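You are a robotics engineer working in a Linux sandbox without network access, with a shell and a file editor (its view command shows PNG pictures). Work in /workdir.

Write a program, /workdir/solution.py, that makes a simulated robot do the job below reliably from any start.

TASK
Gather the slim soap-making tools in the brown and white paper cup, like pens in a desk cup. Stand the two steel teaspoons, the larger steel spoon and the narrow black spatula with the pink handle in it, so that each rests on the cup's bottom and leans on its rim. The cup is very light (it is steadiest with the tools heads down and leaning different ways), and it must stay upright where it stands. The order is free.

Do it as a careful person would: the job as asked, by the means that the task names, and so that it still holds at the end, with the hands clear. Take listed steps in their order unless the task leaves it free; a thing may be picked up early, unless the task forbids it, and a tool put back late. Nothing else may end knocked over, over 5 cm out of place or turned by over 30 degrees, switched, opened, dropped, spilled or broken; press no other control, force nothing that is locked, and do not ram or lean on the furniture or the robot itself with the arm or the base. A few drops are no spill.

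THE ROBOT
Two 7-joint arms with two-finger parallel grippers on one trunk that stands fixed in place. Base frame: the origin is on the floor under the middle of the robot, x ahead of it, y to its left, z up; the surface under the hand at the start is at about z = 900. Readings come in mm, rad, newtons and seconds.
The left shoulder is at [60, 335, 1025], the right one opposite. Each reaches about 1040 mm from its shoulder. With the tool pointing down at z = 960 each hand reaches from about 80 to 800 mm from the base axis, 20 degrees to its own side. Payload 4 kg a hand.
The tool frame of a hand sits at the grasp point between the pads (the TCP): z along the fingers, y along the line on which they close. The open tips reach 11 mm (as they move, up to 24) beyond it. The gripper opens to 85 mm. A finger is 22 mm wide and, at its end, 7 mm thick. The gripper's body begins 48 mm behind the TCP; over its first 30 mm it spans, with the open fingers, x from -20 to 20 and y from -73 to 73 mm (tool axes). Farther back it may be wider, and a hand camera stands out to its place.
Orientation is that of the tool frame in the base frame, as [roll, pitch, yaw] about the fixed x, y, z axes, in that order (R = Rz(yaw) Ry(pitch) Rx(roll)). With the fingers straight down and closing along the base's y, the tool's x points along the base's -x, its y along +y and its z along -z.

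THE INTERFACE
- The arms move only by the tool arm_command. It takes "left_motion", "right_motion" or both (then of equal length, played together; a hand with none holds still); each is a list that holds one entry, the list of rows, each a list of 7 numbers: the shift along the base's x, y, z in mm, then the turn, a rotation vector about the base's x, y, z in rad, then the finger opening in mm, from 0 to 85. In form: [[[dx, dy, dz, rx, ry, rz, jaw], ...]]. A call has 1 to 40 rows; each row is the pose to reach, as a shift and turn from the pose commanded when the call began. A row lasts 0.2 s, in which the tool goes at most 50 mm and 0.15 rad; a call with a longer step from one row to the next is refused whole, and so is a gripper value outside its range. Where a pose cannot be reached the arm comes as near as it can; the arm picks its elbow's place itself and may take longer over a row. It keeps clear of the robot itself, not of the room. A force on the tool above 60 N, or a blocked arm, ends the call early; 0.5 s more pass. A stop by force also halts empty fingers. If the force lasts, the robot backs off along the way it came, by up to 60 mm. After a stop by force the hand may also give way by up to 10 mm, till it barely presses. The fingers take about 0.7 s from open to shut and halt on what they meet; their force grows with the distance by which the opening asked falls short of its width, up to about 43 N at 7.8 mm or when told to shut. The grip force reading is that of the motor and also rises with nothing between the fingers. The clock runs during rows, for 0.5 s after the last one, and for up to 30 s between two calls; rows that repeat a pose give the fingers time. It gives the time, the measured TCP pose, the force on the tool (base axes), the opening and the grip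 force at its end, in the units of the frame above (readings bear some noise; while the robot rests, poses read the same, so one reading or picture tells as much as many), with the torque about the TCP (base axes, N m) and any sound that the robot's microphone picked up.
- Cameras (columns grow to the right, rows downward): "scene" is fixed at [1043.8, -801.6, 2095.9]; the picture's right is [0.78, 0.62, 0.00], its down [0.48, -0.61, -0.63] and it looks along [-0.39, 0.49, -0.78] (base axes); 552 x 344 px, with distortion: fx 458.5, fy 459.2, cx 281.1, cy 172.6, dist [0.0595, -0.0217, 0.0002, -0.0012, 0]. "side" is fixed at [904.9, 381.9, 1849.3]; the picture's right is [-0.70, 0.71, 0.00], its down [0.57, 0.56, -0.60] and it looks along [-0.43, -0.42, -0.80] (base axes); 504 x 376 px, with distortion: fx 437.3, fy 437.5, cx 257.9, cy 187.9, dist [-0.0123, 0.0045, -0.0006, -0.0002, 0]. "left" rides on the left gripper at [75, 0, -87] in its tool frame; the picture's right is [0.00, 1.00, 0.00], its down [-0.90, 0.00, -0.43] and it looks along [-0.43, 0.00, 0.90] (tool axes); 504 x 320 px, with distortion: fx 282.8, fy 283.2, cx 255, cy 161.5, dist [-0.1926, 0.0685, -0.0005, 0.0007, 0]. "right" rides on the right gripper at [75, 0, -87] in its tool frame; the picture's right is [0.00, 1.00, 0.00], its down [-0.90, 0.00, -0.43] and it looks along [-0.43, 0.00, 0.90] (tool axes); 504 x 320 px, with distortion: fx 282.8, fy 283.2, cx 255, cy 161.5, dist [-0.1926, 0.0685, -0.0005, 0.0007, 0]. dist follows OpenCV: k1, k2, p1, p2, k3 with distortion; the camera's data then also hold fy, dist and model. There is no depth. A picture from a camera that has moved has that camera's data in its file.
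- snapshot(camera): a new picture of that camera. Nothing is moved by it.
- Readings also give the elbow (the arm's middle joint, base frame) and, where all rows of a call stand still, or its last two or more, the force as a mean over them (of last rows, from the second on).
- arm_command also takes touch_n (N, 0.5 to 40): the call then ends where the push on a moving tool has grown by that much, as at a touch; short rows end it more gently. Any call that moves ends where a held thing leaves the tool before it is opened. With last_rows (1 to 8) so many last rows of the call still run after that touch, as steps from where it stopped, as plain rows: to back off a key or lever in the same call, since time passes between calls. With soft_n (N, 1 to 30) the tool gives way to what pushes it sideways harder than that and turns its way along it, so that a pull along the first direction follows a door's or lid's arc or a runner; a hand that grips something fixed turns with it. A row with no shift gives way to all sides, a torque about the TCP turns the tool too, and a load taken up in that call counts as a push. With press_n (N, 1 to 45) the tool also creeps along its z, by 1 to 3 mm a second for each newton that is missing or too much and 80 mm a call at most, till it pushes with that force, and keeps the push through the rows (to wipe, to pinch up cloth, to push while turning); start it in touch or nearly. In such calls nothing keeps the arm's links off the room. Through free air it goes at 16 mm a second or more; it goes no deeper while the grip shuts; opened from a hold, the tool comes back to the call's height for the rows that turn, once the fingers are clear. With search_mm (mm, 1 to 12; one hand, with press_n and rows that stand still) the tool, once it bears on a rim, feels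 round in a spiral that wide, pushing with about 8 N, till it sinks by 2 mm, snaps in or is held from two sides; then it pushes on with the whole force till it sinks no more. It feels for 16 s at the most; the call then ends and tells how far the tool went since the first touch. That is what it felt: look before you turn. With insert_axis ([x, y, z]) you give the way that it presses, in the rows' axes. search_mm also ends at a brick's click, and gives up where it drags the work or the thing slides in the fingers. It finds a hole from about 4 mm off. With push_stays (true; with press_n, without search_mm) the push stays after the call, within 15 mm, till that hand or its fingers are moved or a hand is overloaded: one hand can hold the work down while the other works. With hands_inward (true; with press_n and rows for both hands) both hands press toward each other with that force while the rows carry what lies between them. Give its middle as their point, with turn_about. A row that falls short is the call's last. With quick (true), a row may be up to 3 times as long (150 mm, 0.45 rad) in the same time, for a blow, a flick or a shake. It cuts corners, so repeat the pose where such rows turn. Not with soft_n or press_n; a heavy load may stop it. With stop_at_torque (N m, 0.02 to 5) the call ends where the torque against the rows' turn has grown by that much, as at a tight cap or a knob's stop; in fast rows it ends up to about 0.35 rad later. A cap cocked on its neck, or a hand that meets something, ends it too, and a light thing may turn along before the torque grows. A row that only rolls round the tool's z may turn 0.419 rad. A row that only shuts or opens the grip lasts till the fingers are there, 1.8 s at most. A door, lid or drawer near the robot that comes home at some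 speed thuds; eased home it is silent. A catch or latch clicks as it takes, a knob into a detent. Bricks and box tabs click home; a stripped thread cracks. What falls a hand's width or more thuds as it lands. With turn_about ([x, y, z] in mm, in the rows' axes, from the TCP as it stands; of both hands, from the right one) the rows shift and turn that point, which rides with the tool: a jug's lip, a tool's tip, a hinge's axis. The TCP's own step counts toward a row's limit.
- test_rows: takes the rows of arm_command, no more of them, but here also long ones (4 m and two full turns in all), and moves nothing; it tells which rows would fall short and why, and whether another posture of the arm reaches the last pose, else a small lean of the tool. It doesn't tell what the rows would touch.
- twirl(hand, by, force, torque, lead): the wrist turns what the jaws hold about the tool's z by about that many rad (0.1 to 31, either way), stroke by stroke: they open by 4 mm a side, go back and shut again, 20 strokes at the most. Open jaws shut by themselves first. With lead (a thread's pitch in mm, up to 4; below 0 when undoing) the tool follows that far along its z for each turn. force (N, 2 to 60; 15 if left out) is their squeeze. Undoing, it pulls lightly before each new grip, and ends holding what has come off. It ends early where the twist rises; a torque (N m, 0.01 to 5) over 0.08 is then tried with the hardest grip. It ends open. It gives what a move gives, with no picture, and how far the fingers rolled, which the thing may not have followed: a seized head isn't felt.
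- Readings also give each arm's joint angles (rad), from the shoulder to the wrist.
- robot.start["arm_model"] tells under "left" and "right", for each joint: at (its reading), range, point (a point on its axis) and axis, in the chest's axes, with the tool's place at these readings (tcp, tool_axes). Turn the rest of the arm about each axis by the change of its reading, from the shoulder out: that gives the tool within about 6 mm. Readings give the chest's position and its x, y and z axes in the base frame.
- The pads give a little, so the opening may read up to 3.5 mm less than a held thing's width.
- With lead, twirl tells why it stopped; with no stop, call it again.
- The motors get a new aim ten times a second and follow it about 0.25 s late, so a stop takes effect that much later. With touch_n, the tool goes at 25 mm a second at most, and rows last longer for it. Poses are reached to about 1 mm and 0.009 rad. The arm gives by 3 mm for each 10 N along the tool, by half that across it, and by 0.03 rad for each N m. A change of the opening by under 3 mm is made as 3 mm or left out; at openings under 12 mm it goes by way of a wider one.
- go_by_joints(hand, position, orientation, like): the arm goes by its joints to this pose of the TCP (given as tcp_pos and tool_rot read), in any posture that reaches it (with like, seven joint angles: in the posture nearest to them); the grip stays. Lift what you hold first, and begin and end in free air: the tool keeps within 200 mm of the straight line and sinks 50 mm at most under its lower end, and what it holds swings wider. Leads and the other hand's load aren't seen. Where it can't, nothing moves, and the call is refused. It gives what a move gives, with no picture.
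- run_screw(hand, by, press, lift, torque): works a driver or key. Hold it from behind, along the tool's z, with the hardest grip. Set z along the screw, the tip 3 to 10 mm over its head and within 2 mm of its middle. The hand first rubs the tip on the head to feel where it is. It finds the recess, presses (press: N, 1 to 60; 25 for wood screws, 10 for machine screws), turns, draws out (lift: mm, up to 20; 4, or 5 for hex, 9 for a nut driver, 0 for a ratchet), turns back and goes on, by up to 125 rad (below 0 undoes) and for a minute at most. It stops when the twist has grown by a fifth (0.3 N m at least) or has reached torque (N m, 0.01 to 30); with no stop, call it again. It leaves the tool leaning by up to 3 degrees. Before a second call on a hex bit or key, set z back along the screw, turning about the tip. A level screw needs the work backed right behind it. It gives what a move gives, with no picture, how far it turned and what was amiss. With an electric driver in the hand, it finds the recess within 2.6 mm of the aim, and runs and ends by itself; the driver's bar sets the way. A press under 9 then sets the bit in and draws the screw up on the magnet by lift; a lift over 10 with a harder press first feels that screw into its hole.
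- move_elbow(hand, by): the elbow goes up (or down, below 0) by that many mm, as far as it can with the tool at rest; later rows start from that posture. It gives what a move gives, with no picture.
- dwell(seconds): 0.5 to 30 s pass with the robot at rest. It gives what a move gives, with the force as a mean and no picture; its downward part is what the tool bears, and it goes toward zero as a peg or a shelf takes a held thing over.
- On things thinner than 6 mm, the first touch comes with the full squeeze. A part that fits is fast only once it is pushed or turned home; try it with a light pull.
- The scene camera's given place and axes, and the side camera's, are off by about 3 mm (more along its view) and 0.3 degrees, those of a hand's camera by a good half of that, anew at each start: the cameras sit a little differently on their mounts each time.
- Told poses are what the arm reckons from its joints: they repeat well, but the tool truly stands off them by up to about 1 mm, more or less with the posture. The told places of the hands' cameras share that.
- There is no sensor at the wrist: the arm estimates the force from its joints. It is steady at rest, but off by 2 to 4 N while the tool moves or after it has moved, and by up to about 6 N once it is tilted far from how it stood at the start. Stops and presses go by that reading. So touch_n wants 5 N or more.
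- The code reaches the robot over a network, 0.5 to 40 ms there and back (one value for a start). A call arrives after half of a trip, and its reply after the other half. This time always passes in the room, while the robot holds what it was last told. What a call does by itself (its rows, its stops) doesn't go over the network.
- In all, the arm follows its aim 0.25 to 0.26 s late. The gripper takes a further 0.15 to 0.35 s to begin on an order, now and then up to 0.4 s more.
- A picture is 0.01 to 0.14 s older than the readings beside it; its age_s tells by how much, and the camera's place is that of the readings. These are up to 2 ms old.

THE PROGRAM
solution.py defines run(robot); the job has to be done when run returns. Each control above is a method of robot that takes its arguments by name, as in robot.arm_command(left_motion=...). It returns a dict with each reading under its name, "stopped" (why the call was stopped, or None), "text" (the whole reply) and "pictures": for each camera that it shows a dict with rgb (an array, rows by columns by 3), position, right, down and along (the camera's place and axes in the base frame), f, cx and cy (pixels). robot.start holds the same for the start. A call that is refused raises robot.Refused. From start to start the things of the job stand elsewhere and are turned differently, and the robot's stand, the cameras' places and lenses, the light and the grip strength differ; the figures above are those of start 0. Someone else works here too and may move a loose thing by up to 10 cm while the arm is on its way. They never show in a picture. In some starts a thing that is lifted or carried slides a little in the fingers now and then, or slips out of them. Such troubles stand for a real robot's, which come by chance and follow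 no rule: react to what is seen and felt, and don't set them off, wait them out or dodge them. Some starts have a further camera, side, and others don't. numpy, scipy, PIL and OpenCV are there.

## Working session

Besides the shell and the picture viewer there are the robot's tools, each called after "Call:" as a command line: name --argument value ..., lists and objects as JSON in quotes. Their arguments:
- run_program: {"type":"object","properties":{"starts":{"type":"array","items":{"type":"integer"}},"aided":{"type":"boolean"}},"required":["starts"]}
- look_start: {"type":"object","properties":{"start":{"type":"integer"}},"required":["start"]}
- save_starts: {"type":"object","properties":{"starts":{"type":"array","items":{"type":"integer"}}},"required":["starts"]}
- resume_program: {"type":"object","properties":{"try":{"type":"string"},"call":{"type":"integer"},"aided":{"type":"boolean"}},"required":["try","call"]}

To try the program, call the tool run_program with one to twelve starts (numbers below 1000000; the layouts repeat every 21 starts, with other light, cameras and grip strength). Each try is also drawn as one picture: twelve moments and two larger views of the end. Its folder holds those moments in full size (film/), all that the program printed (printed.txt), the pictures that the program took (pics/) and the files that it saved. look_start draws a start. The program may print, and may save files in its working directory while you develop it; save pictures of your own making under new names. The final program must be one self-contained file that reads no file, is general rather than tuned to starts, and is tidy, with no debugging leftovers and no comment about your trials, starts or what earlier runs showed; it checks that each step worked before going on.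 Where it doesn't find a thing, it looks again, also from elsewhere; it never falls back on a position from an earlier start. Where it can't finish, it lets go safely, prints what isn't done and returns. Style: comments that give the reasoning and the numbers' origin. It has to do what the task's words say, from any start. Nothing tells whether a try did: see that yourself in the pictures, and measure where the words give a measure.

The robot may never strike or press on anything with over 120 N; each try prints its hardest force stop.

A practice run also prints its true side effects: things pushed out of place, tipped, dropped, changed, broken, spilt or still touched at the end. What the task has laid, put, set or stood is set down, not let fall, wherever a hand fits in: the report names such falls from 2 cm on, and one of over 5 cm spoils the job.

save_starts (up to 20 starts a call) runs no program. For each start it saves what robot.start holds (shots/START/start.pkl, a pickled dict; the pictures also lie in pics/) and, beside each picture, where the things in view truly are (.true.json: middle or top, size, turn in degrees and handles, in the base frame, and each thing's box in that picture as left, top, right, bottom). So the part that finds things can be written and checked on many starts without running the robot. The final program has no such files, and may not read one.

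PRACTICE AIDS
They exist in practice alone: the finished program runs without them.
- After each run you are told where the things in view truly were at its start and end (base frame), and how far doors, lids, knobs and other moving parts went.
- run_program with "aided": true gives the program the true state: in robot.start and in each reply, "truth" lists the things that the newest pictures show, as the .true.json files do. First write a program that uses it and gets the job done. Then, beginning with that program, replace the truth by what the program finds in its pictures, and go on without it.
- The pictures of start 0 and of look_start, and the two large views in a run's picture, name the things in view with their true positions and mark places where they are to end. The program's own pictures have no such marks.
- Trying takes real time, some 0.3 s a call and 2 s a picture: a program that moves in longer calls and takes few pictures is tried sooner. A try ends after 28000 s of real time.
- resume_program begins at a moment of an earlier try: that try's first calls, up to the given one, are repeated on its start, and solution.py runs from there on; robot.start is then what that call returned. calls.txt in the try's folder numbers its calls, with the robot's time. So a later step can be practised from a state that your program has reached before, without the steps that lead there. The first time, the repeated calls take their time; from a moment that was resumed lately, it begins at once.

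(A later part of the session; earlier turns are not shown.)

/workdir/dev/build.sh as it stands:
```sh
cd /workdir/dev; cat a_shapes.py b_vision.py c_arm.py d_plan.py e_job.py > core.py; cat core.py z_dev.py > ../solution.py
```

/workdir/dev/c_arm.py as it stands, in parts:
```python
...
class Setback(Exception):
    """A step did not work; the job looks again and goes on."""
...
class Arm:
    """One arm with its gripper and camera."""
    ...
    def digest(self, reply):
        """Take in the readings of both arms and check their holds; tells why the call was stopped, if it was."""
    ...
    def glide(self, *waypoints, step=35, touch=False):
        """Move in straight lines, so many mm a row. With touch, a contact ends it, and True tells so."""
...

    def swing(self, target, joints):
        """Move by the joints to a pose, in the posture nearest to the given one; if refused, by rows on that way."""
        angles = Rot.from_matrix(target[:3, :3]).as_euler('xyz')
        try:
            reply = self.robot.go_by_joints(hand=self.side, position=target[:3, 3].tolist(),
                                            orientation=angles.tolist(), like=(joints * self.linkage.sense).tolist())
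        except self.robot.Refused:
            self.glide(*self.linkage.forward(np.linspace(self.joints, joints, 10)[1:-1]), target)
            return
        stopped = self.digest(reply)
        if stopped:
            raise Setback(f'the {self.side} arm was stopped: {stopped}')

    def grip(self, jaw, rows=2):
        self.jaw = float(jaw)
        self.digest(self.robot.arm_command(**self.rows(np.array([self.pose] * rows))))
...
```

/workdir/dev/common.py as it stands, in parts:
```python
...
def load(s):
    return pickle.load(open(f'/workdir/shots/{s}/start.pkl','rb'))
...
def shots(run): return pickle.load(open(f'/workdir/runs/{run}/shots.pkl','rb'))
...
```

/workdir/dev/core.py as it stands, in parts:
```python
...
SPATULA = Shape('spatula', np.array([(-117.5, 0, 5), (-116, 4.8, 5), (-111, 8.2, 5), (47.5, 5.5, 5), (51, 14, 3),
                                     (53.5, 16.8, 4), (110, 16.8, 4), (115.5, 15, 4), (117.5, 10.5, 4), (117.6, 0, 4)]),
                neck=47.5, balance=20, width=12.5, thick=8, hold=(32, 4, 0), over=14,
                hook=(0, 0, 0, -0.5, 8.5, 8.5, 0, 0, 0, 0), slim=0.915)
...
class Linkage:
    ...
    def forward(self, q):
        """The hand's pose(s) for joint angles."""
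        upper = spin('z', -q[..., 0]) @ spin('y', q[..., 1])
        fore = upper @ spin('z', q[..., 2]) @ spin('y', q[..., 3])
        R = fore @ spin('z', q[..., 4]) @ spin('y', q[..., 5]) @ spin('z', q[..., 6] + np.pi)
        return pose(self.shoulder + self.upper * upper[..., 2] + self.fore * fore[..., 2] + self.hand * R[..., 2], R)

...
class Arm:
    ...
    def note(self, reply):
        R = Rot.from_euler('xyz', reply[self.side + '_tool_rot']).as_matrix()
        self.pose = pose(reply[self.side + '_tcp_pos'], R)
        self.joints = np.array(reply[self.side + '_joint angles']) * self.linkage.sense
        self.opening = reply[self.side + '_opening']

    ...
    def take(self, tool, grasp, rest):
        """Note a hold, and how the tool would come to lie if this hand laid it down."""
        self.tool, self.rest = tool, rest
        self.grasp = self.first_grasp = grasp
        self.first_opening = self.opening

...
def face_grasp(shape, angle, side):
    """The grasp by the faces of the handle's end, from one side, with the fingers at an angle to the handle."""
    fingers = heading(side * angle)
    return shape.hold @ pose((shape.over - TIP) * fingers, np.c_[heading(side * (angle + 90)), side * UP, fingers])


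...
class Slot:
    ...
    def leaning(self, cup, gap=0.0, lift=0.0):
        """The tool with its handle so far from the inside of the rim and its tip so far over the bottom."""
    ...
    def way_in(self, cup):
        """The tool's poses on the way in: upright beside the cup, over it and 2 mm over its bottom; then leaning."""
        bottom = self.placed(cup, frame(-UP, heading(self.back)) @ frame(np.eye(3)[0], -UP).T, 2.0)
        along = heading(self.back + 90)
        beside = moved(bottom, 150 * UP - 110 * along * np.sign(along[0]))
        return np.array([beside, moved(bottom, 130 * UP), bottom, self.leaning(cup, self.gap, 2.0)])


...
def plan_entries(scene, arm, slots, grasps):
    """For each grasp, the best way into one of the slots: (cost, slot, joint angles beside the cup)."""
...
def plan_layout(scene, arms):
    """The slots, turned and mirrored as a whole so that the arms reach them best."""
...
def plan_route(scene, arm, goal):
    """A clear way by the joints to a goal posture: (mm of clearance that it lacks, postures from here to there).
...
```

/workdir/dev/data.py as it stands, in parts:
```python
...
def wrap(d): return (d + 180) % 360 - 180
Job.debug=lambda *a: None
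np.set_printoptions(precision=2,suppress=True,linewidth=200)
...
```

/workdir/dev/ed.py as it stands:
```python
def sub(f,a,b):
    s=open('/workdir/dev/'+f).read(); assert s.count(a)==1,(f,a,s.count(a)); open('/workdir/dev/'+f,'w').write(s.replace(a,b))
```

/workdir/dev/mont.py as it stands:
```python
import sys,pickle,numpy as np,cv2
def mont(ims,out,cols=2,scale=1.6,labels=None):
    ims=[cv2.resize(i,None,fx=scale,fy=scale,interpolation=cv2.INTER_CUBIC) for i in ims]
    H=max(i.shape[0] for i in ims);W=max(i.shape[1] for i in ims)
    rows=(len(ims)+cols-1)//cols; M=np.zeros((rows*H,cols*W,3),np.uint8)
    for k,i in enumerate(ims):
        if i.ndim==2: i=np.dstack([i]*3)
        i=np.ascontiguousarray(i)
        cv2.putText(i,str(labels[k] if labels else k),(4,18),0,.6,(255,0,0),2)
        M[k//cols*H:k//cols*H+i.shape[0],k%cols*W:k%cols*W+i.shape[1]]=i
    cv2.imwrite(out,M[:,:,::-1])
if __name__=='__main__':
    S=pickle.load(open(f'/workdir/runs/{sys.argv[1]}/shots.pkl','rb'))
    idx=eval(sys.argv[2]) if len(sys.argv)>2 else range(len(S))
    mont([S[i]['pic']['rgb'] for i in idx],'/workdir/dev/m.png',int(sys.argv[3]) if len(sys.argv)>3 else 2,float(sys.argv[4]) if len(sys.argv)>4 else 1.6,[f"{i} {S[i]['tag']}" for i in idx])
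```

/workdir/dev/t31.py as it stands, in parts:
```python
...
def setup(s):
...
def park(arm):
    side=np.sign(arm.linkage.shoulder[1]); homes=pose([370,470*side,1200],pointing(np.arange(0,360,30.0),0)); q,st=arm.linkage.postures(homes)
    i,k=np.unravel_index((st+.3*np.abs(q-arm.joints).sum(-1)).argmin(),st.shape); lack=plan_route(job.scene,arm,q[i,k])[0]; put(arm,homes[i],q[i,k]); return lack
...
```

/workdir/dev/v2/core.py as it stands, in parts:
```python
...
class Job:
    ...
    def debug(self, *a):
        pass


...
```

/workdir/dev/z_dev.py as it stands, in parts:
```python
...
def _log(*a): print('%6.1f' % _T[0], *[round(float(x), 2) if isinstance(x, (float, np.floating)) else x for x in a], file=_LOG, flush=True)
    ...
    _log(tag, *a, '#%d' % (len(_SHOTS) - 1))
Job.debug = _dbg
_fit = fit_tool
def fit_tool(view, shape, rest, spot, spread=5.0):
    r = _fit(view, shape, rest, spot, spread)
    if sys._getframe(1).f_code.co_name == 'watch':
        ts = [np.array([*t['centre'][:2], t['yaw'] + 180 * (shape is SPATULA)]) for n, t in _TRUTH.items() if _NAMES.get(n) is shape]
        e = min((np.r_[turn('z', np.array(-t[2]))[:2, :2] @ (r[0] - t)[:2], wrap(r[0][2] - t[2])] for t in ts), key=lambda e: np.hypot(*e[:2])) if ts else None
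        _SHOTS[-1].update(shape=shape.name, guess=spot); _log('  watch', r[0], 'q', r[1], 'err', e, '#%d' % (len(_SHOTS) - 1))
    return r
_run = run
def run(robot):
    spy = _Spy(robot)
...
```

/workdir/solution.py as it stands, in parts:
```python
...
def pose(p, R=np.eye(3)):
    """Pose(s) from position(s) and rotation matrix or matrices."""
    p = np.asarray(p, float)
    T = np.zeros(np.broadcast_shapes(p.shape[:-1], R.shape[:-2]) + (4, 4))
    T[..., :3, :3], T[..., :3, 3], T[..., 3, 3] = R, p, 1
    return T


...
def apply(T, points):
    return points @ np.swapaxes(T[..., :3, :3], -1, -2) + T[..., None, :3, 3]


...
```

```bash
cd /workdir; cp dev/final_028.py solution.py; for s in 120 15 36 57; do echo "== $s"; grep -E "fill|meet|STOP|TEST|watch_from|down|leant|after|again|REFUSED|route" runs/030_start$s/log.txt | grep -v " rest " | tail -14 | cut -c1-230; done
```

```text
== 120
 605.8 STOP arm_command stopped in row 11 (right hand): the force on the tool changed by as much as was asked; the commanded pose now lies on the row's line, as far along as the tool g
 609.6 meet 2.13 [ 460.    0. 1013.] az -19 pitch 50 phi 85 #105
 640.8 watch_from 2.48 off -5 elev 39 far 330 #107
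 658.6 down 0.03 left open 2.7 E [0.5 0.9 0.5] tilt -0.25 @ cup [869.0, -118.0] tilt 0 | mica r26 az-94 z67 foot-4 t77 | teas r29 az-44 z68 foot-3 t83 | spoo r13 az77 z96 foot1 t90 #110
 660.9 leant left open 2.7 E [0.2 1.2 0.3] tilt -0.01 @ cup [869.0, -118.0] tilt 0 | mica r26 az-94 z67 foot-4 t77 | teas r29 az-44 z68 foot-3 t83 | spoo r34 az64 z93 foot-2 t77 #111
 666.3 after 0.18 @ cup [869.0, -118.0] tilt 0 | mica r25 az-95 z67 foot-4 t77 | teas r30 az-45 z68 foot-3 t83 | spoo r36 az62 z91 foot-4 t76 #112
 666.3 fill spatula 0.12 0.56 right tilt -1 cam -1 False #112
 695.0 STOP arm_command stopped in row 11 (right hand): the force on the tool changed by as much as was asked; the commanded pose now lies on the row's line, as far along as the tool g
 698.8 meet 1.59 [ 520.    0. 1051.] az 180 pitch 70 phi 85 #118
 730.4 REFUSED go_by_joints it found no way there; nothing moved
 733.0 watch_from 2.5 off -17 elev 38 far 329 #120
 754.2 down 2.28 left open 7.1 E [ 4.9  0.2 -0.8] tilt 0.79 @ cup [869.0, -118.0] tilt 0 | mica r25 az-95 z67 foot-4 t77 | teas r30 az-45 z68 foot-3 t83 | spoo r36 az62 z91 foot-4 t76 | sili r7 az8 z117 foot0 t91 #123
 757.6 leant left open 7.1 E [ 4.5  0.2 -1. ] tilt 1.02 @ cup [871.0, -120.0] tilt 0 | mica r25 az-95 z67 foot-4 t77 | teas r29 az-44 z68 foot-3 t83 | spoo r36 az66 z91 foot-4 t76 | sili r32 az154 z114 foot-2 t90 #124
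 762.3 after 0.3 @ cup [871.0, -120.0] tilt 0 | mica r25 az-95 z67 foot-4 t77 | teas r29 az-44 z68 foot-3 t83 | spoo r36 az66 z91 foot-4 t76 | sili r36 az157 z113 foot-3 t92 #125
== 15
 349.1 meet 2.07 [ 460.    0. 1000.] az -19 pitch 10 phi 85 #62
 375.9 REFUSED go_by_joints it found no way there; nothing moved
 382.1 REFUSED go_by_joints it found no way there; nothing moved
 388.0 watch_from 2.43 off -17 elev 38 far 329 #64
 404.7 down 0.43 left open 2.8 E [ 1.9  1.6 -0.4] tilt -0.99 @ cup [869.0, -118.0] tilt 0 | mica r27 az-94 z67 foot-3 t78 | teas r29 az-52 z69 foot-3 t82 | spoo r15 az79 z95 foot0 t89 #67
 406.8 leant left open 2.8 E [ 1.9  2.  -0.1] tilt -1.69 @ cup [869.0, -118.0] tilt 0 | mica r27 az-94 z67 foot-3 t78 | teas r29 az-52 z68 foot-3 t82 | spoo r37 az64 z91 foot-4 t76 #68
 411.4 after 0.21 @ cup [869.0, -118.0] tilt 0 | mica r27 az-94 z67 foot-3 t78 | teas r29 az-52 z69 foot-3 t82 | spoo r37 az64 z91 foot-4 t76 #69
 411.4 fill spatula 0.15 0.56 right tilt -1 cam -1 False #69
 441.2 STOP arm_command stopped in row 12 (right hand): the force on the tool changed by as much as was asked; the commanded pose now lies on the row's line, as far along as the tool g
 444.9 meet 1.59 [ 520.    0. 1051.] az 180 pitch 70 phi 85 #75
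 480.9 watch_from 2.49 off -5 elev 39 far 330 #77
 503.6 down 0.65 left open 7.5 E [ 3.3  0.9 -1. ] tilt 0.11 @ cup [869.0, -118.0] tilt 0 | mica r27 az-94 z67 foot-3 t78 | teas r29 az-49 z68 foot-3 t83 | spoo r34 az102 z92 foot-5 t81 | sili r8 az30 z117 foot0 t90 #80
 506.7 leant left open 7.5 E [ 3.2  0.7 -1.7] tilt 0.38 @ cup [869.0, -117.0] tilt 0 | mica r27 az-96 z67 foot-3 t78 | teas r29 az-49 z68 foot-3 t83 | spoo r30 az117 z92 foot-5 t85 | sili r31 az149 z114 foot-2 t90 #81
 512.3 after 0.3 @ cup [869.0, -117.0] tilt 0 | mica r27 az-96 z67 foot-3 t78 | teas r29 az-46 z68 foot-3 t83 | spoo r36 az113 z90 foot-6 t76 | sili r35 az155 z111 foot-3 t92 #82
== 36
 243.2 meet 1.8 [ 520.    0. 1029.] az 180 pitch 70 phi 85 #49
 274.4 REFUSED go_by_joints it found no way there; nothing moved
 277.5 watch_from 2.47 off -6 elev 41 far 330 #51
 297.3 down 0.87 left open 3.1 E [-0.6 -0.3 -0.8] tilt 0.88 @ cup [869.0, -118.0] tilt 0 | mica r26 az-97 z67 foot-4 t77 | teas r30 az-48 z69 foot-3 t83 | spoo r14 az73 z98 foot3 t91 #54
 299.4 leant left open 3.1 E [-0.5 -0.2 -1.2] tilt 0.51 @ cup [869.0, -118.0] tilt 0 | mica r26 az-97 z67 foot-4 t77 | teas r30 az-48 z69 foot-3 t83 | spoo r34 az62 z94 foot-1 t78 #55
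 304.0 after 0.19 @ cup [869.0, -118.0] tilt 0 | mica r26 az-97 z67 foot-4 t77 | teas r29 az-46 z68 foot-3 t83 | spoo r36 az60 z91 foot-4 t77 #56
 304.0 fill spatula 0.09 0.56 right tilt -1 cam -1 False #56
 328.8 STOP arm_command stopped in row 11 (right hand): the force on the tool changed by as much as was asked; the commanded pose now lies on the row's line, as far along as the tool g
 332.6 meet 1.61 [ 520.    0. 1051.] az 180 pitch 70 phi 85 #62
 363.6 REFUSED go_by_joints it found no way there; nothing moved
 366.0 watch_from 2.53 off -17 elev 38 far 329 #64
 390.8 down -0.3 left open 7.3 E [ 1.3 -1.1 -1.1] tilt 1.21 @ cup [869.0, -118.0] tilt 0 | mica r26 az-97 z67 foot-4 t77 | teas r29 az-46 z68 foot-3 t83 | spoo r36 az60 z91 foot-4 t77 | sili r7 az0 z118 foot1 t91 #67
 394.3 leant left open 7.3 E [ 1.1 -0.6 -1.1] tilt 0.9 @ cup [869.0, -118.0] tilt 0 | mica r26 az-97 z67 foot-4 t77 | teas r29 az-44 z68 foot-3 t83 | spoo r36 az60 z91 foot-4 t77 | sili r31 az158 z115 foot-1 t90 #68
 399.1 after 0.3 @ cup [869.0, -118.0] tilt 0 | mica r26 az-97 z67 foot-4 t77 | teas r29 az-44 z68 foot-3 t83 | spoo r36 az60 z91 foot-4 t77 | sili r35 az160 z113 foot-3 t93 #69
== 57
 254.8 meet 1.68 [ 520.    0. 1029.] az 180 pitch 70 phi 85 #45
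 284.6 REFUSED go_by_joints it found no way there; nothing moved
 287.3 watch_from 2.42 off -5 elev 39 far 330 #47
 309.7 down -0.35 left open 2.9 E [ 0.2  0.2 -1. ] tilt 0.06 @ cup [869.0, -118.0] tilt 0 | mica r25 az-97 z67 foot-4 t76 | teas r29 az-76 z68 foot-3 t81 | spoo r13 az77 z96 foot1 t90 #50
 311.9 leant left open 2.9 E [ 0.3 -0.1 -1. ] tilt 0.31 @ cup [869.0, -118.0] tilt 0 | mica r25 az-97 z67 foot-4 t76 | teas r29 az-76 z68 foot-3 t81 | spoo r34 az64 z93 foot-2 t78 #51
 316.7 after 0.22 @ cup [869.0, -118.0] tilt 0 | mica r25 az-97 z67 foot-4 t76 | teas r29 az-76 z68 foot-2 t81 | spoo r36 az62 z91 foot-4 t77 #52
 316.7 fill spatula 0.12 0.56 right tilt -1 cam -1 False #52
 344.6 STOP arm_command stopped in row 12 (right hand): the force on the tool changed by as much as was asked; the commanded pose now lies on the row's line, as far along as the tool g
 348.4 meet 1.58 [ 520.    0. 1051.] az 180 pitch 70 phi 85 #58
 380.2 REFUSED go_by_joints it found no way there; nothing moved
 382.7 watch_from 2.48 off -5 elev 39 far 330 #60
 404.7 down 0.99 left open 7.2 E [ 1.6 -0.2 -1.9] tilt 0.83 @ cup [869.0, -118.0] tilt 0 | mica r25 az-97 z67 foot-4 t76 | teas r29 az-76 z68 foot-2 t81 | spoo r36 az62 z91 foot-4 t77 | sili r7 az8 z119 foot1 t91 #63
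 408.1 leant left open 7.2 E [ 2.  -0.4 -2.1] tilt 1.5 @ cup [870.0, -118.0] tilt 0 | mica r25 az-97 z67 foot-4 t76 | teas r29 az-76 z68 foot-2 t81 | spoo r36 az62 z91 foot-4 t77 | sili r32 az156 z115 foot-1 t91 #64
 413.2 after 0.3 @ cup [870.0, -118.0] tilt 0 | mica r25 az-97 z67 foot-4 t76 | teas r29 az-76 z68 foot-2 t81 | spoo r36 az62 z91 foot-4 t77 | sili r36 az157 z113 foot-3 t93 #65
```

```bash
cd /workdir/dev; cat > t47.py <<'EOF'
# joint angles and elbow heights of the holding arm at the cup, over all dev runs that match
from data import *
import sys
for run in sorted(glob.glob('/workdir/runs/'+sys.argv[1])):
    if not os.path.exists(run+'/shots.pkl'): continue
    print(os.path.basename(run), 'refusals', open(run+'/log.txt').read().count('REFUSED'))
    for i,sh in enumerate(shots(os.path.basename(run))):
        if sh['tag'] in sys.argv[2].split(','):
            h=sh.get('holder') or ('left' if sh['cam']=='right' else 'right')
            print('  ',i,sh['tag'],sh.get('shape','')[:4],h[0],np.array(sh['st'][h+'_joint angles']),np.round(sh['st'][h+'_elbow']),np.round(sh['st'][h+'_tcp_pos']))
EOF
python3 t47.py '030*' held,taken,over,leant,after | grep -v " r \[" | cut -c1-170; python3 -c "
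from common import load
import numpy as np
s=load(15); print(np.array(s['arm_model']['left']['range']))"; grep -c REFUSED ../runs/02[0-7]*/log.txt | grep -v ":0"
```

```text
030_start120 refusals 2
   20 held teas l [ 1.13  0.53 -0.04  2.12  1.78  1.11 -2.63] [ 155.  139. 1387.] [ 495.    0. 1010.]
   50 held teas l [-0.12  0.59 -0.02  1.97 -1.43  1.25  2.52] [ 292.  363. 1374.] [ 516.   84. 1010.]
   69 taken teas l [-0.3   0.8  -0.84  1.44 -0.49  1.33  2.6 ] [ 342.  425. 1323.] [ 432.   24. 1053.]
   77 held teas l [ 0.01  0.67 -0.04  1.8  -1.24  1.38  2.45] [ 321.  333. 1355.] [ 464.   25. 1010.]
   98 taken larg l [-0.07  0.83 -0.61  1.32 -0.72  1.48  2.61] [ 367.  358. 1311.] [ 423.  -34. 1071.]
   107 taken larg l [-0.24  0.9  -0.88  1.28 -0.45  1.53  2.47] [ 374.  416. 1292.] [ 423.   24. 1072.]
   109 over larg l [ 0.47  0.82 -0.22  1.04 -0.94 -0.39  0.99] [ 335.  197. 1314.] [ 862.  -93. 1205.]
   111 leant larg l [ 0.31  0.98 -0.39  1.08 -0.69 -0.38  0.64] [ 393.  230. 1261.] [ 893.  -65. 1066.]
   112 after  l [ 0.24  0.77 -0.44  1.32 -0.7  -0.41  0.62] [ 343.  267. 1330.] [ 836.  -32. 1130.]
   120 taken spat l [-0.01  0.64 -0.04  1.63 -1.49  1.5   1.94] [ 312.  337. 1361.] [ 544.   10. 1133.]
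   122 over spat l [ 0.49  0.86 -0.34  0.85 -1.28 -0.46  1.49] [ 344.  186. 1300.] [ 866. -116. 1241.]
   124 leant spat l [ 0.44  1.04 -0.39  1.38 -0.28 -1.18  0.53] [ 390.  183. 1241.] [ 804.  -94. 1103.]
   125 after  l [ 0.43  0.84 -0.43  1.7  -0.35 -1.32  0.53] [ 346.  204. 1306.] [ 720.  -69. 1142.]
030_start15 refusals 2
   20 held teas l [ 1.13  0.53 -0.04  2.12  1.78  1.11 -2.63] [ 156.  139. 1387.] [ 496.   -0. 1009.]
   33 held teas l [ 1.17  0.53  0.01  2.12 -1.37 -1.08  0.51] [ 148.  137. 1388.] [ 495.   -0. 1010.]
   48 taken larg l [-0.    0.7  -0.04  1.66 -1.49  1.5   1.95] [ 333.  336. 1345.] [ 543.   12. 1097.]
   64 taken larg l [-0.18  0.8  -0.25  1.95 -1.21  1.45 -2.22] [ 356.  390. 1318.] [ 397.   36. 1011.]
   66 over larg l [ 0.65  0.8   0.18  1.05 -0.89 -0.24  0.67] [ 305.  152. 1317.] [ 863.  -91. 1205.]
   68 leant larg l [ 0.42  0.94 -0.15  1.15 -0.48 -0.4   0.29] [ 371.  197. 1275.] [ 886.  -60. 1070.]
   69 after  l [ 0.38  0.72 -0.2   1.39 -0.5  -0.43  0.3 ] [ 320.  233. 1342.] [ 828.  -28. 1131.]
   77 taken spat l [-0.    0.64 -0.04  1.64 -1.5   1.5   1.94] [ 312.  336. 1362.] [ 544.   11. 1132.]
   79 over spat l [ 0.51  0.85 -0.27  0.85 -1.33 -0.43  1.49] [ 338.  182. 1303.] [ 867. -114. 1241.]
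   81 leant spat l [ 0.45  1.03 -0.34  1.39 -0.27 -1.19  0.47] [ 387.  177. 1241.] [ 804.  -91. 1097.]
   82 after  l [ 0.46  0.85 -0.38  1.71 -0.34 -1.34  0.48] [ 345.  195. 1304.] [ 721.  -65. 1135.]
030_start36 refusals 2
   21 held teas l [ 0.8   0.2  -0.06  1.88  0.45  0.62 -0.81] [ 121.  274. 1437.] [ 444.    6. 1019.]
   36 held teas l [ 1.19  0.53  0.03  2.13 -1.37 -1.08  0.5 ] [ 145.  135. 1388.] [ 495.   -0. 1010.]
   51 taken larg l [-0.    0.69 -0.03  1.68 -1.5   1.48  1.95] [ 327.  336. 1350.] [ 543.   11. 1098.]
   53 over larg l [ 0.39  0.85 -0.42  1.02 -0.95 -0.46  1.14] [ 353.  215. 1304.] [ 864.  -96. 1204.]
   55 leant larg l [ 0.24  1.02 -0.58  1.13 -0.56 -0.54  0.68] [ 408.  250. 1247.] [ 887.  -65. 1069.]
   56 after  l [ 0.16  0.82 -0.64  1.39 -0.6  -0.6   0.67] [ 363.  288. 1314.] [ 828.  -33. 1128.]
   64 taken spat l [ 0.    0.64 -0.03  1.64 -1.49  1.5   1.96] [ 310.  335. 1363.] [ 542.   11. 1134.]
   66 over spat l [ 0.5   0.86 -0.29  0.85 -1.3  -0.44  1.48] [ 340.  182. 1302.] [ 866. -116. 1242.]
   68 leant spat l [ 0.47  1.03 -0.33  1.37 -0.29 -1.18  0.49] [ 384.  171. 1241.] [ 804.  -95. 1099.]
   69 after  l [ 0.49  0.84 -0.35  1.69 -0.37 -1.32  0.47] [ 338.  188. 1307.] [ 721.  -71. 1140.]
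030_start57 refusals 2
   20 held teas l [ 1.13  0.53 -0.03  2.12  1.77  1.1  -2.62] [ 155.  140. 1388.] [ 496.   -0. 1010.]
   33 held teas l [ 1.19  0.53  0.03  2.12 -1.37 -1.07  0.51] [ 145.  135. 1388.] [ 495.   -0. 1009.]
   47 taken larg l [-0.01  0.69 -0.04  1.68 -1.5   1.48  1.96] [ 328.  339. 1349.] [ 543.   12. 1099.]
   49 over larg l [ 0.34  0.87 -0.56  1.02 -0.92 -0.51  1.21] [ 364.  230. 1298.] [ 863.  -94. 1205.]
   51 leant larg l [ 0.21  1.04 -0.67  1.1  -0.64 -0.54  0.86] [ 415.  260. 1240.] [ 890.  -66. 1069.]
   52 after  l [ 0.13  0.84 -0.71  1.35 -0.7  -0.58  0.83] [ 368.  296. 1310.] [ 831.  -34. 1130.]
   60 taken spat l [-0.    0.65 -0.04  1.62 -1.48  1.51  1.94] [ 315.  336. 1360.] [ 543.   11. 1132.]
   62 over spat l [ 0.43  0.89 -0.52  0.84 -1.19 -0.54  1.55] [ 358.  200. 1292.] [ 866. -116. 1242.]
   64 leant spat l [ 0.37  1.05 -0.53  1.39 -0.23 -1.19  0.63] [ 402.  205. 1236.] [ 801.  -94. 1107.]
   65 after  l [ 0.35  0.87 -0.58  1.7  -0.32 -1.35  0.64] [ 362.  225. 1299.] [ 718.  -69. 1148.]
[[-3.05433  3.05433]
 [-2.19911  2.19911]
 [-3.05433  3.05433]
 [ 0.03491  2.53073]
 [-3.05433  3.05433]
 [-2.04204  2.04204]
 [-3.05433  3.05433]]
../runs/021_start13/log.txt:3
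../runs/022_start12/log.txt:2
../runs/023_start25/log.txt:2
../runs/023_start27/log.txt:1
../runs/023_start36/log.txt:2
../runs/023_start39/log.txt:1
../runs/023_start40/log.txt:1
../runs/024_start31/log.txt:3
../runs/025_start24/log.txt:1
../runs/025_start48/log.txt:1
../runs/025_start49/log.txt:2
../runs/027_start111/log.txt:1
../runs/027_start112/log.txt:1
```

```bash
cd /workdir; paste <(sed -n 163,174p runs/028_start120/calls.txt) <(sed -n 163,174p runs/029_start120/calls.txt); for r in 021_start13 022_start12 023_start25 023_start27 023_start39 023_start40 024_start31 025_start24 025_start48 025_start49 027_start111 027_start112; do echo "== $r"; grep -B1 -A1 REFUSED runs/$r/log.txt | cut -c1-150; done 2>/dev/null | head -120
```

```text
163 295.4 s arm_command	163 295.4 s arm_command
164 296.7 s arm_command	164 296.7 s arm_command
165 298.1 s arm_command	165 298.1 s arm_command
166 301.8 s go_by_joints	166 301.8 s go_by_joints
167 304.3 s go_by_joints	167 304.3 s go_by_joints
168 308.1 s go_by_joints	168 308.1 s go_by_joints
169 310.8 s arm_command	169 310.9 s arm_command
170 316.5 s go_by_joints	170 316.6 s go_by_joints
171 321.6 s go_by_joints	171 321.7 s go_by_joints
172 323.3 s arm_command	172 323.6 s arm_command
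173 323.3 s snapshot	173 323.6 s snapshot
174 323.4 s test_rows	174 323.7 s test_rows
== 021_start13
 268.3 taken left open 3.2 E [ 0.3 -0.2 -1.9] tilt 0.85 #50
 283.2 REFUSED go_by_joints it found no way there; nothing moved
 287.4 watch_from 1.94 off -2 elev 38 far 270 #50
--
 798.6 meet 2.27 [ 520.    0. 1000.] az -140 pitch 50 phi 85 #199
 809.1 REFUSED go_by_joints it found no way there; nothing moved
 813.0 held right open 12.4 E [-4.4  0.2 -0.7] tilt 67.99 E [-4.7  0.2 -3.1] tilt 63.59 #200
 819.8 taken left open 7.2 E [-3.9 -0.1 -0.1] tilt 59.44 #201
 830.9 REFUSED go_by_joints it found no way there; nothing moved
 835.2 watch_from 2.89 off -27 elev 26 far 270 #201
== 022_start12
 475.6 route right 0.03 [array([-1.3,  0.4,  0.1,  2.1, -1.6,  1.2,  2.5]), array([-0.9,  0.1,  0.1,  1.9, -0.8,  1.5,  2.5]), array([ 0.4,  0.1, -0. 
 483.2 REFUSED go_by_joints it found no way there; nothing moved
 486.4 REFUSED go_by_joints it found no way there; nothing moved
 490.7 watch_from 2.5 off -17 elev 38 far 329 #85
== 023_start25
 349.9 taken left open 7.2 E [-4.  -0.3  0.7] tilt -0.28 #61
 354.1 REFUSED go_by_joints it found no way there; nothing moved
 357.1 REFUSED go_by_joints it found no way there; nothing moved
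 360.1 watch_from 1.89 off 0 elev 37 far 270 #61
== 023_start27
 597.8 taken left open 7.6 E [-7.8 -0.3  0.1] tilt -0.06 #102
 605.4 REFUSED go_by_joints it found no way there; nothing moved
 607.8 watch_from 2.0 off 15 elev 37 far 270 #102
== 023_start39
 420.7 taken left open 7.2 E [-7.4 -1.6 -0.7] tilt -0.28 #75
 432.8 REFUSED go_by_joints it found no way there; nothing moved
 436.9 watch_from 1.94 off 0 elev 37 far 270 #75
== 023_start40
 366.5 taken left open 7.2 E [ 2.3  0.2 -0.7] tilt 0.24 #61
 385.3 REFUSED go_by_joints it found no way there; nothing moved
 389.5 watch_from 2.4 off -5 elev 39 far 330 #61
== 024_start31
 522.4 taken right open 2.9 E [5.4 0.8 2.5] tilt -1.55 #99
 525.0 REFUSED go_by_joints it found no way there; nothing moved
 529.3 REFUSED go_by_joints it found no way there; nothing moved
 533.4 watch_from 1.99 off 0 elev 37 far 270 #99
--
1030.3 meet 16.51 [ 520.  120. 1030.] az 0 pitch 50 phi 65 #180
1030.3 REFUSED go_by_joints it found no way there; nothing moved
1048.0 held left open 12.5 E [-2.3  0.1 -0.2] tilt -0.87 E [0.  0.3 0.4] tilt 1.16 #181
== 025_start24
 315.6 meet 1.25 [ 580.    0. 1029.] az 180 pitch 70 phi 65 #53
 319.7 REFUSED go_by_joints it found no way there; nothing moved
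 326.0 held right open 7.3 E [ 0.6 -0.   0. ] tilt -0.1 E [ 0.4 -0.6  0.1] tilt -0.01 #54
== 025_start48
 339.6 taken left open 7.3 E [-5.  -1.7 -0.2] tilt -0.07 #61
 346.5 REFUSED go_by_joints it found no way there; nothing moved
 348.9 watch_from 2.0 off 15 elev 37 far 270 #61
== 025_start49
 470.4 taken left open 7.2 E [-2.4 -2.2  0.4] tilt 0.45 #93
 484.4 REFUSED go_by_joints it found no way there; nothing moved
 490.1 REFUSED go_by_joints it found no way there; nothing moved
 496.3 watch_from 1.94 off 0 elev 37 far 270 #93
== 027_start111
 402.9 taken left open 7.7 E [-4.6  0.3  0.7] tilt -0.12 #75
 411.4 REFUSED go_by_joints it found no way there; nothing moved
 414.0 watch_from 2.0 off 15 elev 37 far 270 #75
== 027_start112
 419.6 taken left open 7.2 E [ 0.8 -0.3  0.4] tilt -0.51 #76
 431.9 REFUSED go_by_joints it found no way there; nothing moved
 446.3 watch_from 1.94 off 0 elev 37 far 270 #76
```

```bash
cd /workdir/dev; cat > t48.py <<'EOF'
from t31 import *
job,m=setup(36); sc=job.scene; L,Rr=job.arms
S=shots('030_start36'); sh=S[64]
for a in job.arms: a.note(sh['st'])
lay=plan_layout(sc,job.arms); print([int(x[0].back) for x in lay])
tools=sc.tools
for t,slots in zip(tools[:3],lay): t.stands=slots[0].leaning(sc.cup); t.seen=False
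tools[3].seen=False
park(Rr); g=face_grasp(SPATULA,85,1); L.take(tools[3],g,np.eye(4))
c,slot,q=plan_entries(sc,L,lay[3],[g])[0]; T=slot.way_in(sc.cup)[0]@g
print(c,slot.lean,slot.back,'\nfrom',L.joints,'\nto  ',q,'sense',L.linkage.sense); print(T); print(plan_route(sc,L,q))
print(L.linkage.forward(np.linspace(L.joints,q,9))[:,:3,3])
pickle.dump((L.joints,q,T),open('leg.pkl','wb'))
EOF
python3 t48.py
```

```text
[-56, -94, 72, 74]Traceback (most recent call last):
  File "/workdir/dev/t48.py", line 9, in <module>
    park(Rr); g=face_grasp(SPATULA,85,1); L.take(tools[3],g,np.eye(4))
    ~~~~^^^^
  File "/workdir/dev/t31.py", line 19, in park
    i,k=np.unravel_index((st+.3*np.abs(q-arm.joints).sum(-1)).argmin(),st.shape); lack=plan_route(job.scene,arm,q[i,k])[0]; put(arm,homes[i],q[i,k]); return lack
                                                                                                  ^^^
NameError: name 'job' is not defined. Did you mean: 'Job'?
```

```bash
cd /workdir/dev; sed -i 's/^job,m=setup(36)/import t31; job,m=setup(36); t31.job=job/' t48.py; python3 t48.py; grep -n "" ../runs/030_start36/calls.txt | sed -n 200,222p | cut -d: -f2
```

```text
[-56, -94, 72, 74]
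0.11123438366694645 158.0 74.0 
from [ 0.    0.64 -0.03  1.64 -1.49  1.5   1.96] 
to   [ 0.49  0.58 -0.35  1.32 -1.09 -0.59  1.18] sense [1. 1. 1. 1. 1. 1. 1.]
[[   0.08   -0.28    0.96  760.84]
 [  -0.02   -0.96   -0.27  -84.67]
 [   1.      0.     -0.09 1260.96]
 [   0.      0.      0.      1.  ]]
(np.float64(0.0), [array([ 0.  ,  0.64, -0.03,  1.64, -1.49,  1.5 ,  1.96]), array([ 0.1 ,  0.56, -0.23,  1.38, -1.5 ,  0.65,  1.36]), array([ 0.49,  0.58, -0.35,  1.32, -1.09, -0.59,  1.18])])
[[ 544.96   16.58 1133.31]
 [ 577.7   -16.75 1095.  ]
 [ 614.02  -41.19 1069.05]
 [ 652.65  -58.92 1059.13]
 [ 690.82  -71.85 1067.38]
 [ 724.69  -81.15 1094.14]
 [ 750.06  -87.   1137.85]
 [ 763.05  -88.63 1195.1 ]
 [ 760.84  -84.67 1260.96]]
200 345.3 s go_by_joints
201 345.3 s snapshot
202 347.8 s arm_command
203 349.5 s arm_command
204 350.8 s arm_command
205 352.4 s arm_command
206 352.4 s snapshot
207 355.3 s go_by_joints
208 359.6 s go_by_joints
209 363.6 s go_by_joints
210 366.0 s arm_command
211 371.0 s go_by_joints
212 375.3 s go_by_joints
213 379.6 s go_by_joints
214 381.5 s arm_command
215 381.5 s snapshot
216 381.6 s test_rows
217 383.1 s arm_command
218 383.2 s snapshot
219 389.3 s arm_command
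220 390.8 s arm_command
221 390.8 s snapshot
222 394.3 s arm_command
```

```bash
cd /workdir/dev; cat > p1.py <<'EOF'
from ed import sub
sub('c_arm.py','''    def swing(self, target, joints):
        """Move by the joints to a pose, in the posture nearest to the given one; if refused, by rows on that way."""
        angles = Rot.from_matrix(target[:3, :3]).as_euler('xyz')
        try:
            reply = self.robot.go_by_joints(hand=self.side, position=target[:3, 3].tolist(),
                                            orientation=angles.tolist(), like=(joints * self.linkage.sense).tolist())
        except self.robot.Refused:
            self.glide(*self.linkage.forward(np.linspace(self.joints, joints, 10)[1:-1]), target)
            return
''','''    def swing(self, target, joints, splits=3):
        """Move by the joints to a pose, in the posture nearest to the given one.

        The robot refuses a way that bows too far from the straight line; its halves bow a quarter as much."""
        angles = Rot.from_matrix(target[:3, :3]).as_euler('xyz')
        try:
            reply = self.robot.go_by_joints(hand=self.side, position=target[:3, 3].tolist(),
                                            orientation=angles.tolist(), like=(joints * self.linkage.sense).tolist())
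        except self.robot.Refused:
            self.debug('refused', joints, target, splits)
            if not splits:
                self.glide(target)
                return
            halfway = (self.joints + joints) / 2
            self.swing(self.linkage.forward(halfway), halfway, splits - 1)
            self.swing(target, joints, splits - 1)
            return
''')
sub('c_arm.py','''        stopped = self.digest(reply)
        if stopped:
            raise Setback(f'the {self.side} arm was stopped: {stopped}')

    def grip''','''        stopped = self.digest(reply)
        self.debug('swung', joints, target, splits)
        if stopped:
            raise Setback(f'the {self.side} arm was stopped: {stopped}')

    def grip''')
sub('z_dev.py','''Job.debug = _dbg
''','''Job.debug = _dbg
def _adbg(arm, tag, joints, target, splits):
    f = lambda q: '[' + ' '.join('%.2f' % x for x in q) + ']'
    if tag == 'refused':
        P = arm.linkage.forward(np.linspace(arm.joints, joints, 21)); z = P[:, 2, 3]; o = 'sag %.0f' % (min(z[0], z[-1]) - z.min())
        if arm.tool:
            z = apply(P @ np.linalg.inv(arm.grasp), arm.tool.shape.outline)[..., 2].min(1); o += ' load sag %.0f low %.0f %s' % (min(z[0], z[-1]) - z.min(), z.min(), arm.tool.shape.name)
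        _log('  refused', arm.side, splits, f(arm.joints), f(joints), arm.pose[:3, 3].round(), target[:3, 3].round(), o)
    elif np.abs(arm.joints - joints).max() > 0.15 or splits < 3: _log('  swung', arm.side, splits, 'off %.2f' % np.abs(arm.joints - joints).max(), f(arm.joints), f(joints))
Arm.debug = _adbg
''')
sub('data.py','Job.debug=lambda *a: None','Job.debug=Arm.debug=lambda *a: None')
EOF
python3 p1.py; sh build.sh; python3 -c "import ast;ast.parse(open('../solution.py').read())"
```

```text
(no output)
```

Call:
run_program --starts '[36,57,48,49]' --aided true

```text
start 36: the program ran to its end; ended at 439 s after 236 calls; force stops 0; side effects: none; picture: runs/031_start36/film.png
truly, at the start (base frame, mm): mica spoon middle [663.0, 96.0, 907.0], turned 115.0 degrees; used cup top [869.0, -118.0, 905.0], turned -112.0 degrees; teaspoon middle [409.0, 124.0, 907.0], turned -159.0 degrees; spoon middle [434.0, -398.0, 909.0], turned 120.0 degrees; silicone spatula middle [568.0, -345.0, 904.0], turned -101.0 degrees; used paper cup middle [869.0, -118.0, 956.0], turned -112.0 degrees; fragrance bottle cap middle [898.0, 88.0, 1069.0], turned -90.0 degrees; nozzle cap middle [654.0, -632.0, 1061.0], turned -70.0 degrees; fragrance bottle middle [898.0, 88.0, 987.0], turned -90.0 degrees; titanium dioxide bottle middle [654.0, -632.0, 975.0], turned -70.0 degrees; digital scale tare button middle [644.0, 380.0, 919.0], slid to -0.0 (shut 0.0, open 2.0); loaf mould liner middle [875.0, 255.0, 968.0], turned -89.0 degrees; wooden mould box middle [875.0, 255.0, 956.0], turned -89.0 degrees
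truly, at the end (base frame, mm): mica spoon middle [866.0, -144.0, 972.0], turned 109.0 degrees; used cup top [869.0, -118.0, 905.0], turned -111.0 degrees; teaspoon middle [888.0, -141.0, 974.0], turned 159.0 degrees; spoon middle [885.0, -85.0, 996.0], turned -124.0 degrees; silicone spatula middle [836.0, -105.0, 1017.0], turned 163.0 degrees; used paper cup middle [869.0, -118.0, 956.0], turned -111.0 degrees; nozzle cap middle [654.0, -632.0, 1061.0], turned -70.0 degrees; titanium dioxide bottle middle [654.0, -632.0, 975.0], turned -70.0 degrees; digital scale tare button middle [644.0, 380.0, 919.0], slid to -0.0 (shut 0.0, open 2.0)
truly, parts that move: digital scale tare button slides from 0 (shut) to 2 (open) mm: -0 at the start, -0 to -0 on the way, -0 at the end; timer dial turns from 0 (shut) to 355 (open) degrees: 0 at the start, 0 to 0 on the way, 0 at the end
the teaspoon is no longer where it was

start 57: the program ran to its end; ended at 559 s after 300 calls; force stops 0; side effects: none; picture: runs/031_start57/film.png
truly, at the start (base frame, mm): mica spoon middle [663.0, 96.0, 907.0], turned 115.0 degrees; used cup top [869.0, -118.0, 905.0], turned -112.0 degrees; teaspoon middle [409.0, 124.0, 907.0], turned -159.0 degrees; spoon middle [434.0, -398.0, 909.0], turned 120.0 degrees; silicone spatula middle [568.0, -345.0, 904.0], turned -101.0 degrees; used paper cup middle [869.0, -118.0, 956.0], turned -112.0 degrees; digital scale tare button middle [644.0, 380.0, 919.0], slid to -0.0 (shut 0.0, open 2.0)
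truly, at the end (base frame, mm): mica spoon middle [889.0, -141.0, 974.0], turned 154.0 degrees; teaspoon middle [602.0, 98.0, 907.0], turned -170.0 degrees; spoon middle [857.0, -85.0, 996.0], turned -49.0 degrees; silicone spatula middle [838.0, -105.0, 1018.0], turned 164.0 degrees; used paper cup middle [871.0, -118.0, 956.0], turned -111.0 degrees; nozzle cap middle [654.0, -632.0, 1061.0], turned -70.0 degrees; titanium dioxide bottle middle [654.0, -632.0, 975.0], turned -70.0 degrees
truly, parts that move: digital scale tare button slides from 0 (shut) to 2 (open) mm: -0 at the start, -0 to -0 on the way, -0 at the end; timer dial turns from 0 (shut) to 355 (open) degrees: 0 at the start, 0 to 0 on the way, 0 at the end; pail handle turns from -17 (shut) to 197 (open) degrees: -17 at the start, -17 to -17 on the way, -17 at the end; blender speed dial turns from 0 (shut) to 120 (open) degrees: 60 at the start, 60 to 60 on the way, 60 at the end
the teaspoon slipped out of the fingers
Not done: a teaspoon does not stand in the cup.

start 48: the program ran to its end; ended at 398 s after 230 calls; force stops 0; side effects: none; picture: runs/031_start48/film.png
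truly, at the start (base frame, mm): mica spoon middle [742.0, 211.0, 907.0], turned -2.0 degrees; teaspoon middle [553.0, 265.0, 907.0], turned 69.0 degrees; spoon middle [431.0, 50.0, 909.0], turned -135.0 degrees; silicone spatula middle [706.0, -147.0, 904.0], turned 174.0 degrees; used paper cup middle [619.0, 70.0, 956.0], turned 85.0 degrees
truly, at the end (base frame, mm): mica spoon middle [613.0, 45.0, 972.0], turned 100.0 degrees; teaspoon middle [627.0, 41.0, 973.0], turned 127.0 degrees; spoon middle [648.0, 92.0, 996.0], turned -149.0 degrees; silicone spatula middle [594.0, 94.0, 1019.0], turned 143.0 degrees; used paper cup middle [620.0, 69.0, 956.0], turned 86.0 degrees; nozzle cap middle [704.0, -532.0, 1061.0], turned -70.0 degrees; titanium dioxide bottle middle [704.0, -532.0, 975.0], turned -70.0 degrees
truly, parts that move: digital scale tare button slides from 0 (shut) to 2 (open) mm: -0 at the start, -0 to -0 on the way, -0 at the end; timer dial turns from 0 (shut) to 355 (open) degrees: 0 at the start, 0 to 0 on the way, 0 at the end

start 49: the program ran to its end; ended at 449 s after 237 calls; force stops 0; side effects: none; picture: runs/031_start49/film.png
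truly, at the start (base frame, mm): mica spoon middle [387.0, 193.0, 907.0], turned -160.0 degrees; used cup top [750.0, -26.0, 905.0], turned 177.0 degrees; teaspoon middle [641.0, 115.0, 907.0], turned -51.0 degrees; spoon middle [522.0, -41.0, 909.0], turned 40.0 degrees; silicone spatula middle [414.0, -420.0, 904.0], turned -128.0 degrees; used paper cup middle [750.0, -26.0, 956.0], turned 177.0 degrees
truly, at the end (base frame, mm): mica spoon middle [762.0, -52.0, 973.0], turned 150.0 degrees; teaspoon middle [738.0, -50.0, 972.0], turned 93.0 degrees; spoon middle [777.0, -2.0, 996.0], turned -161.0 degrees; silicone spatula middle [724.0, -3.0, 1016.0], turned 144.0 degrees; used paper cup middle [750.0, -26.0, 956.0], turned 177.0 degrees; nozzle cap middle [654.0, -632.0, 1061.0], turned -70.0 degrees; titanium dioxide bottle middle [654.0, -632.0, 975.0], turned -70.0 degrees
truly, parts that move: digital scale tare button slides from 0 (shut) to 2 (open) mm: -0 at the start, -0 to -0 on the way, -0 at the end; timer dial turns from 0 (shut) to 355 (open) degrees: 0 at the start, 0 to 0 on the way, 0 at the end
```

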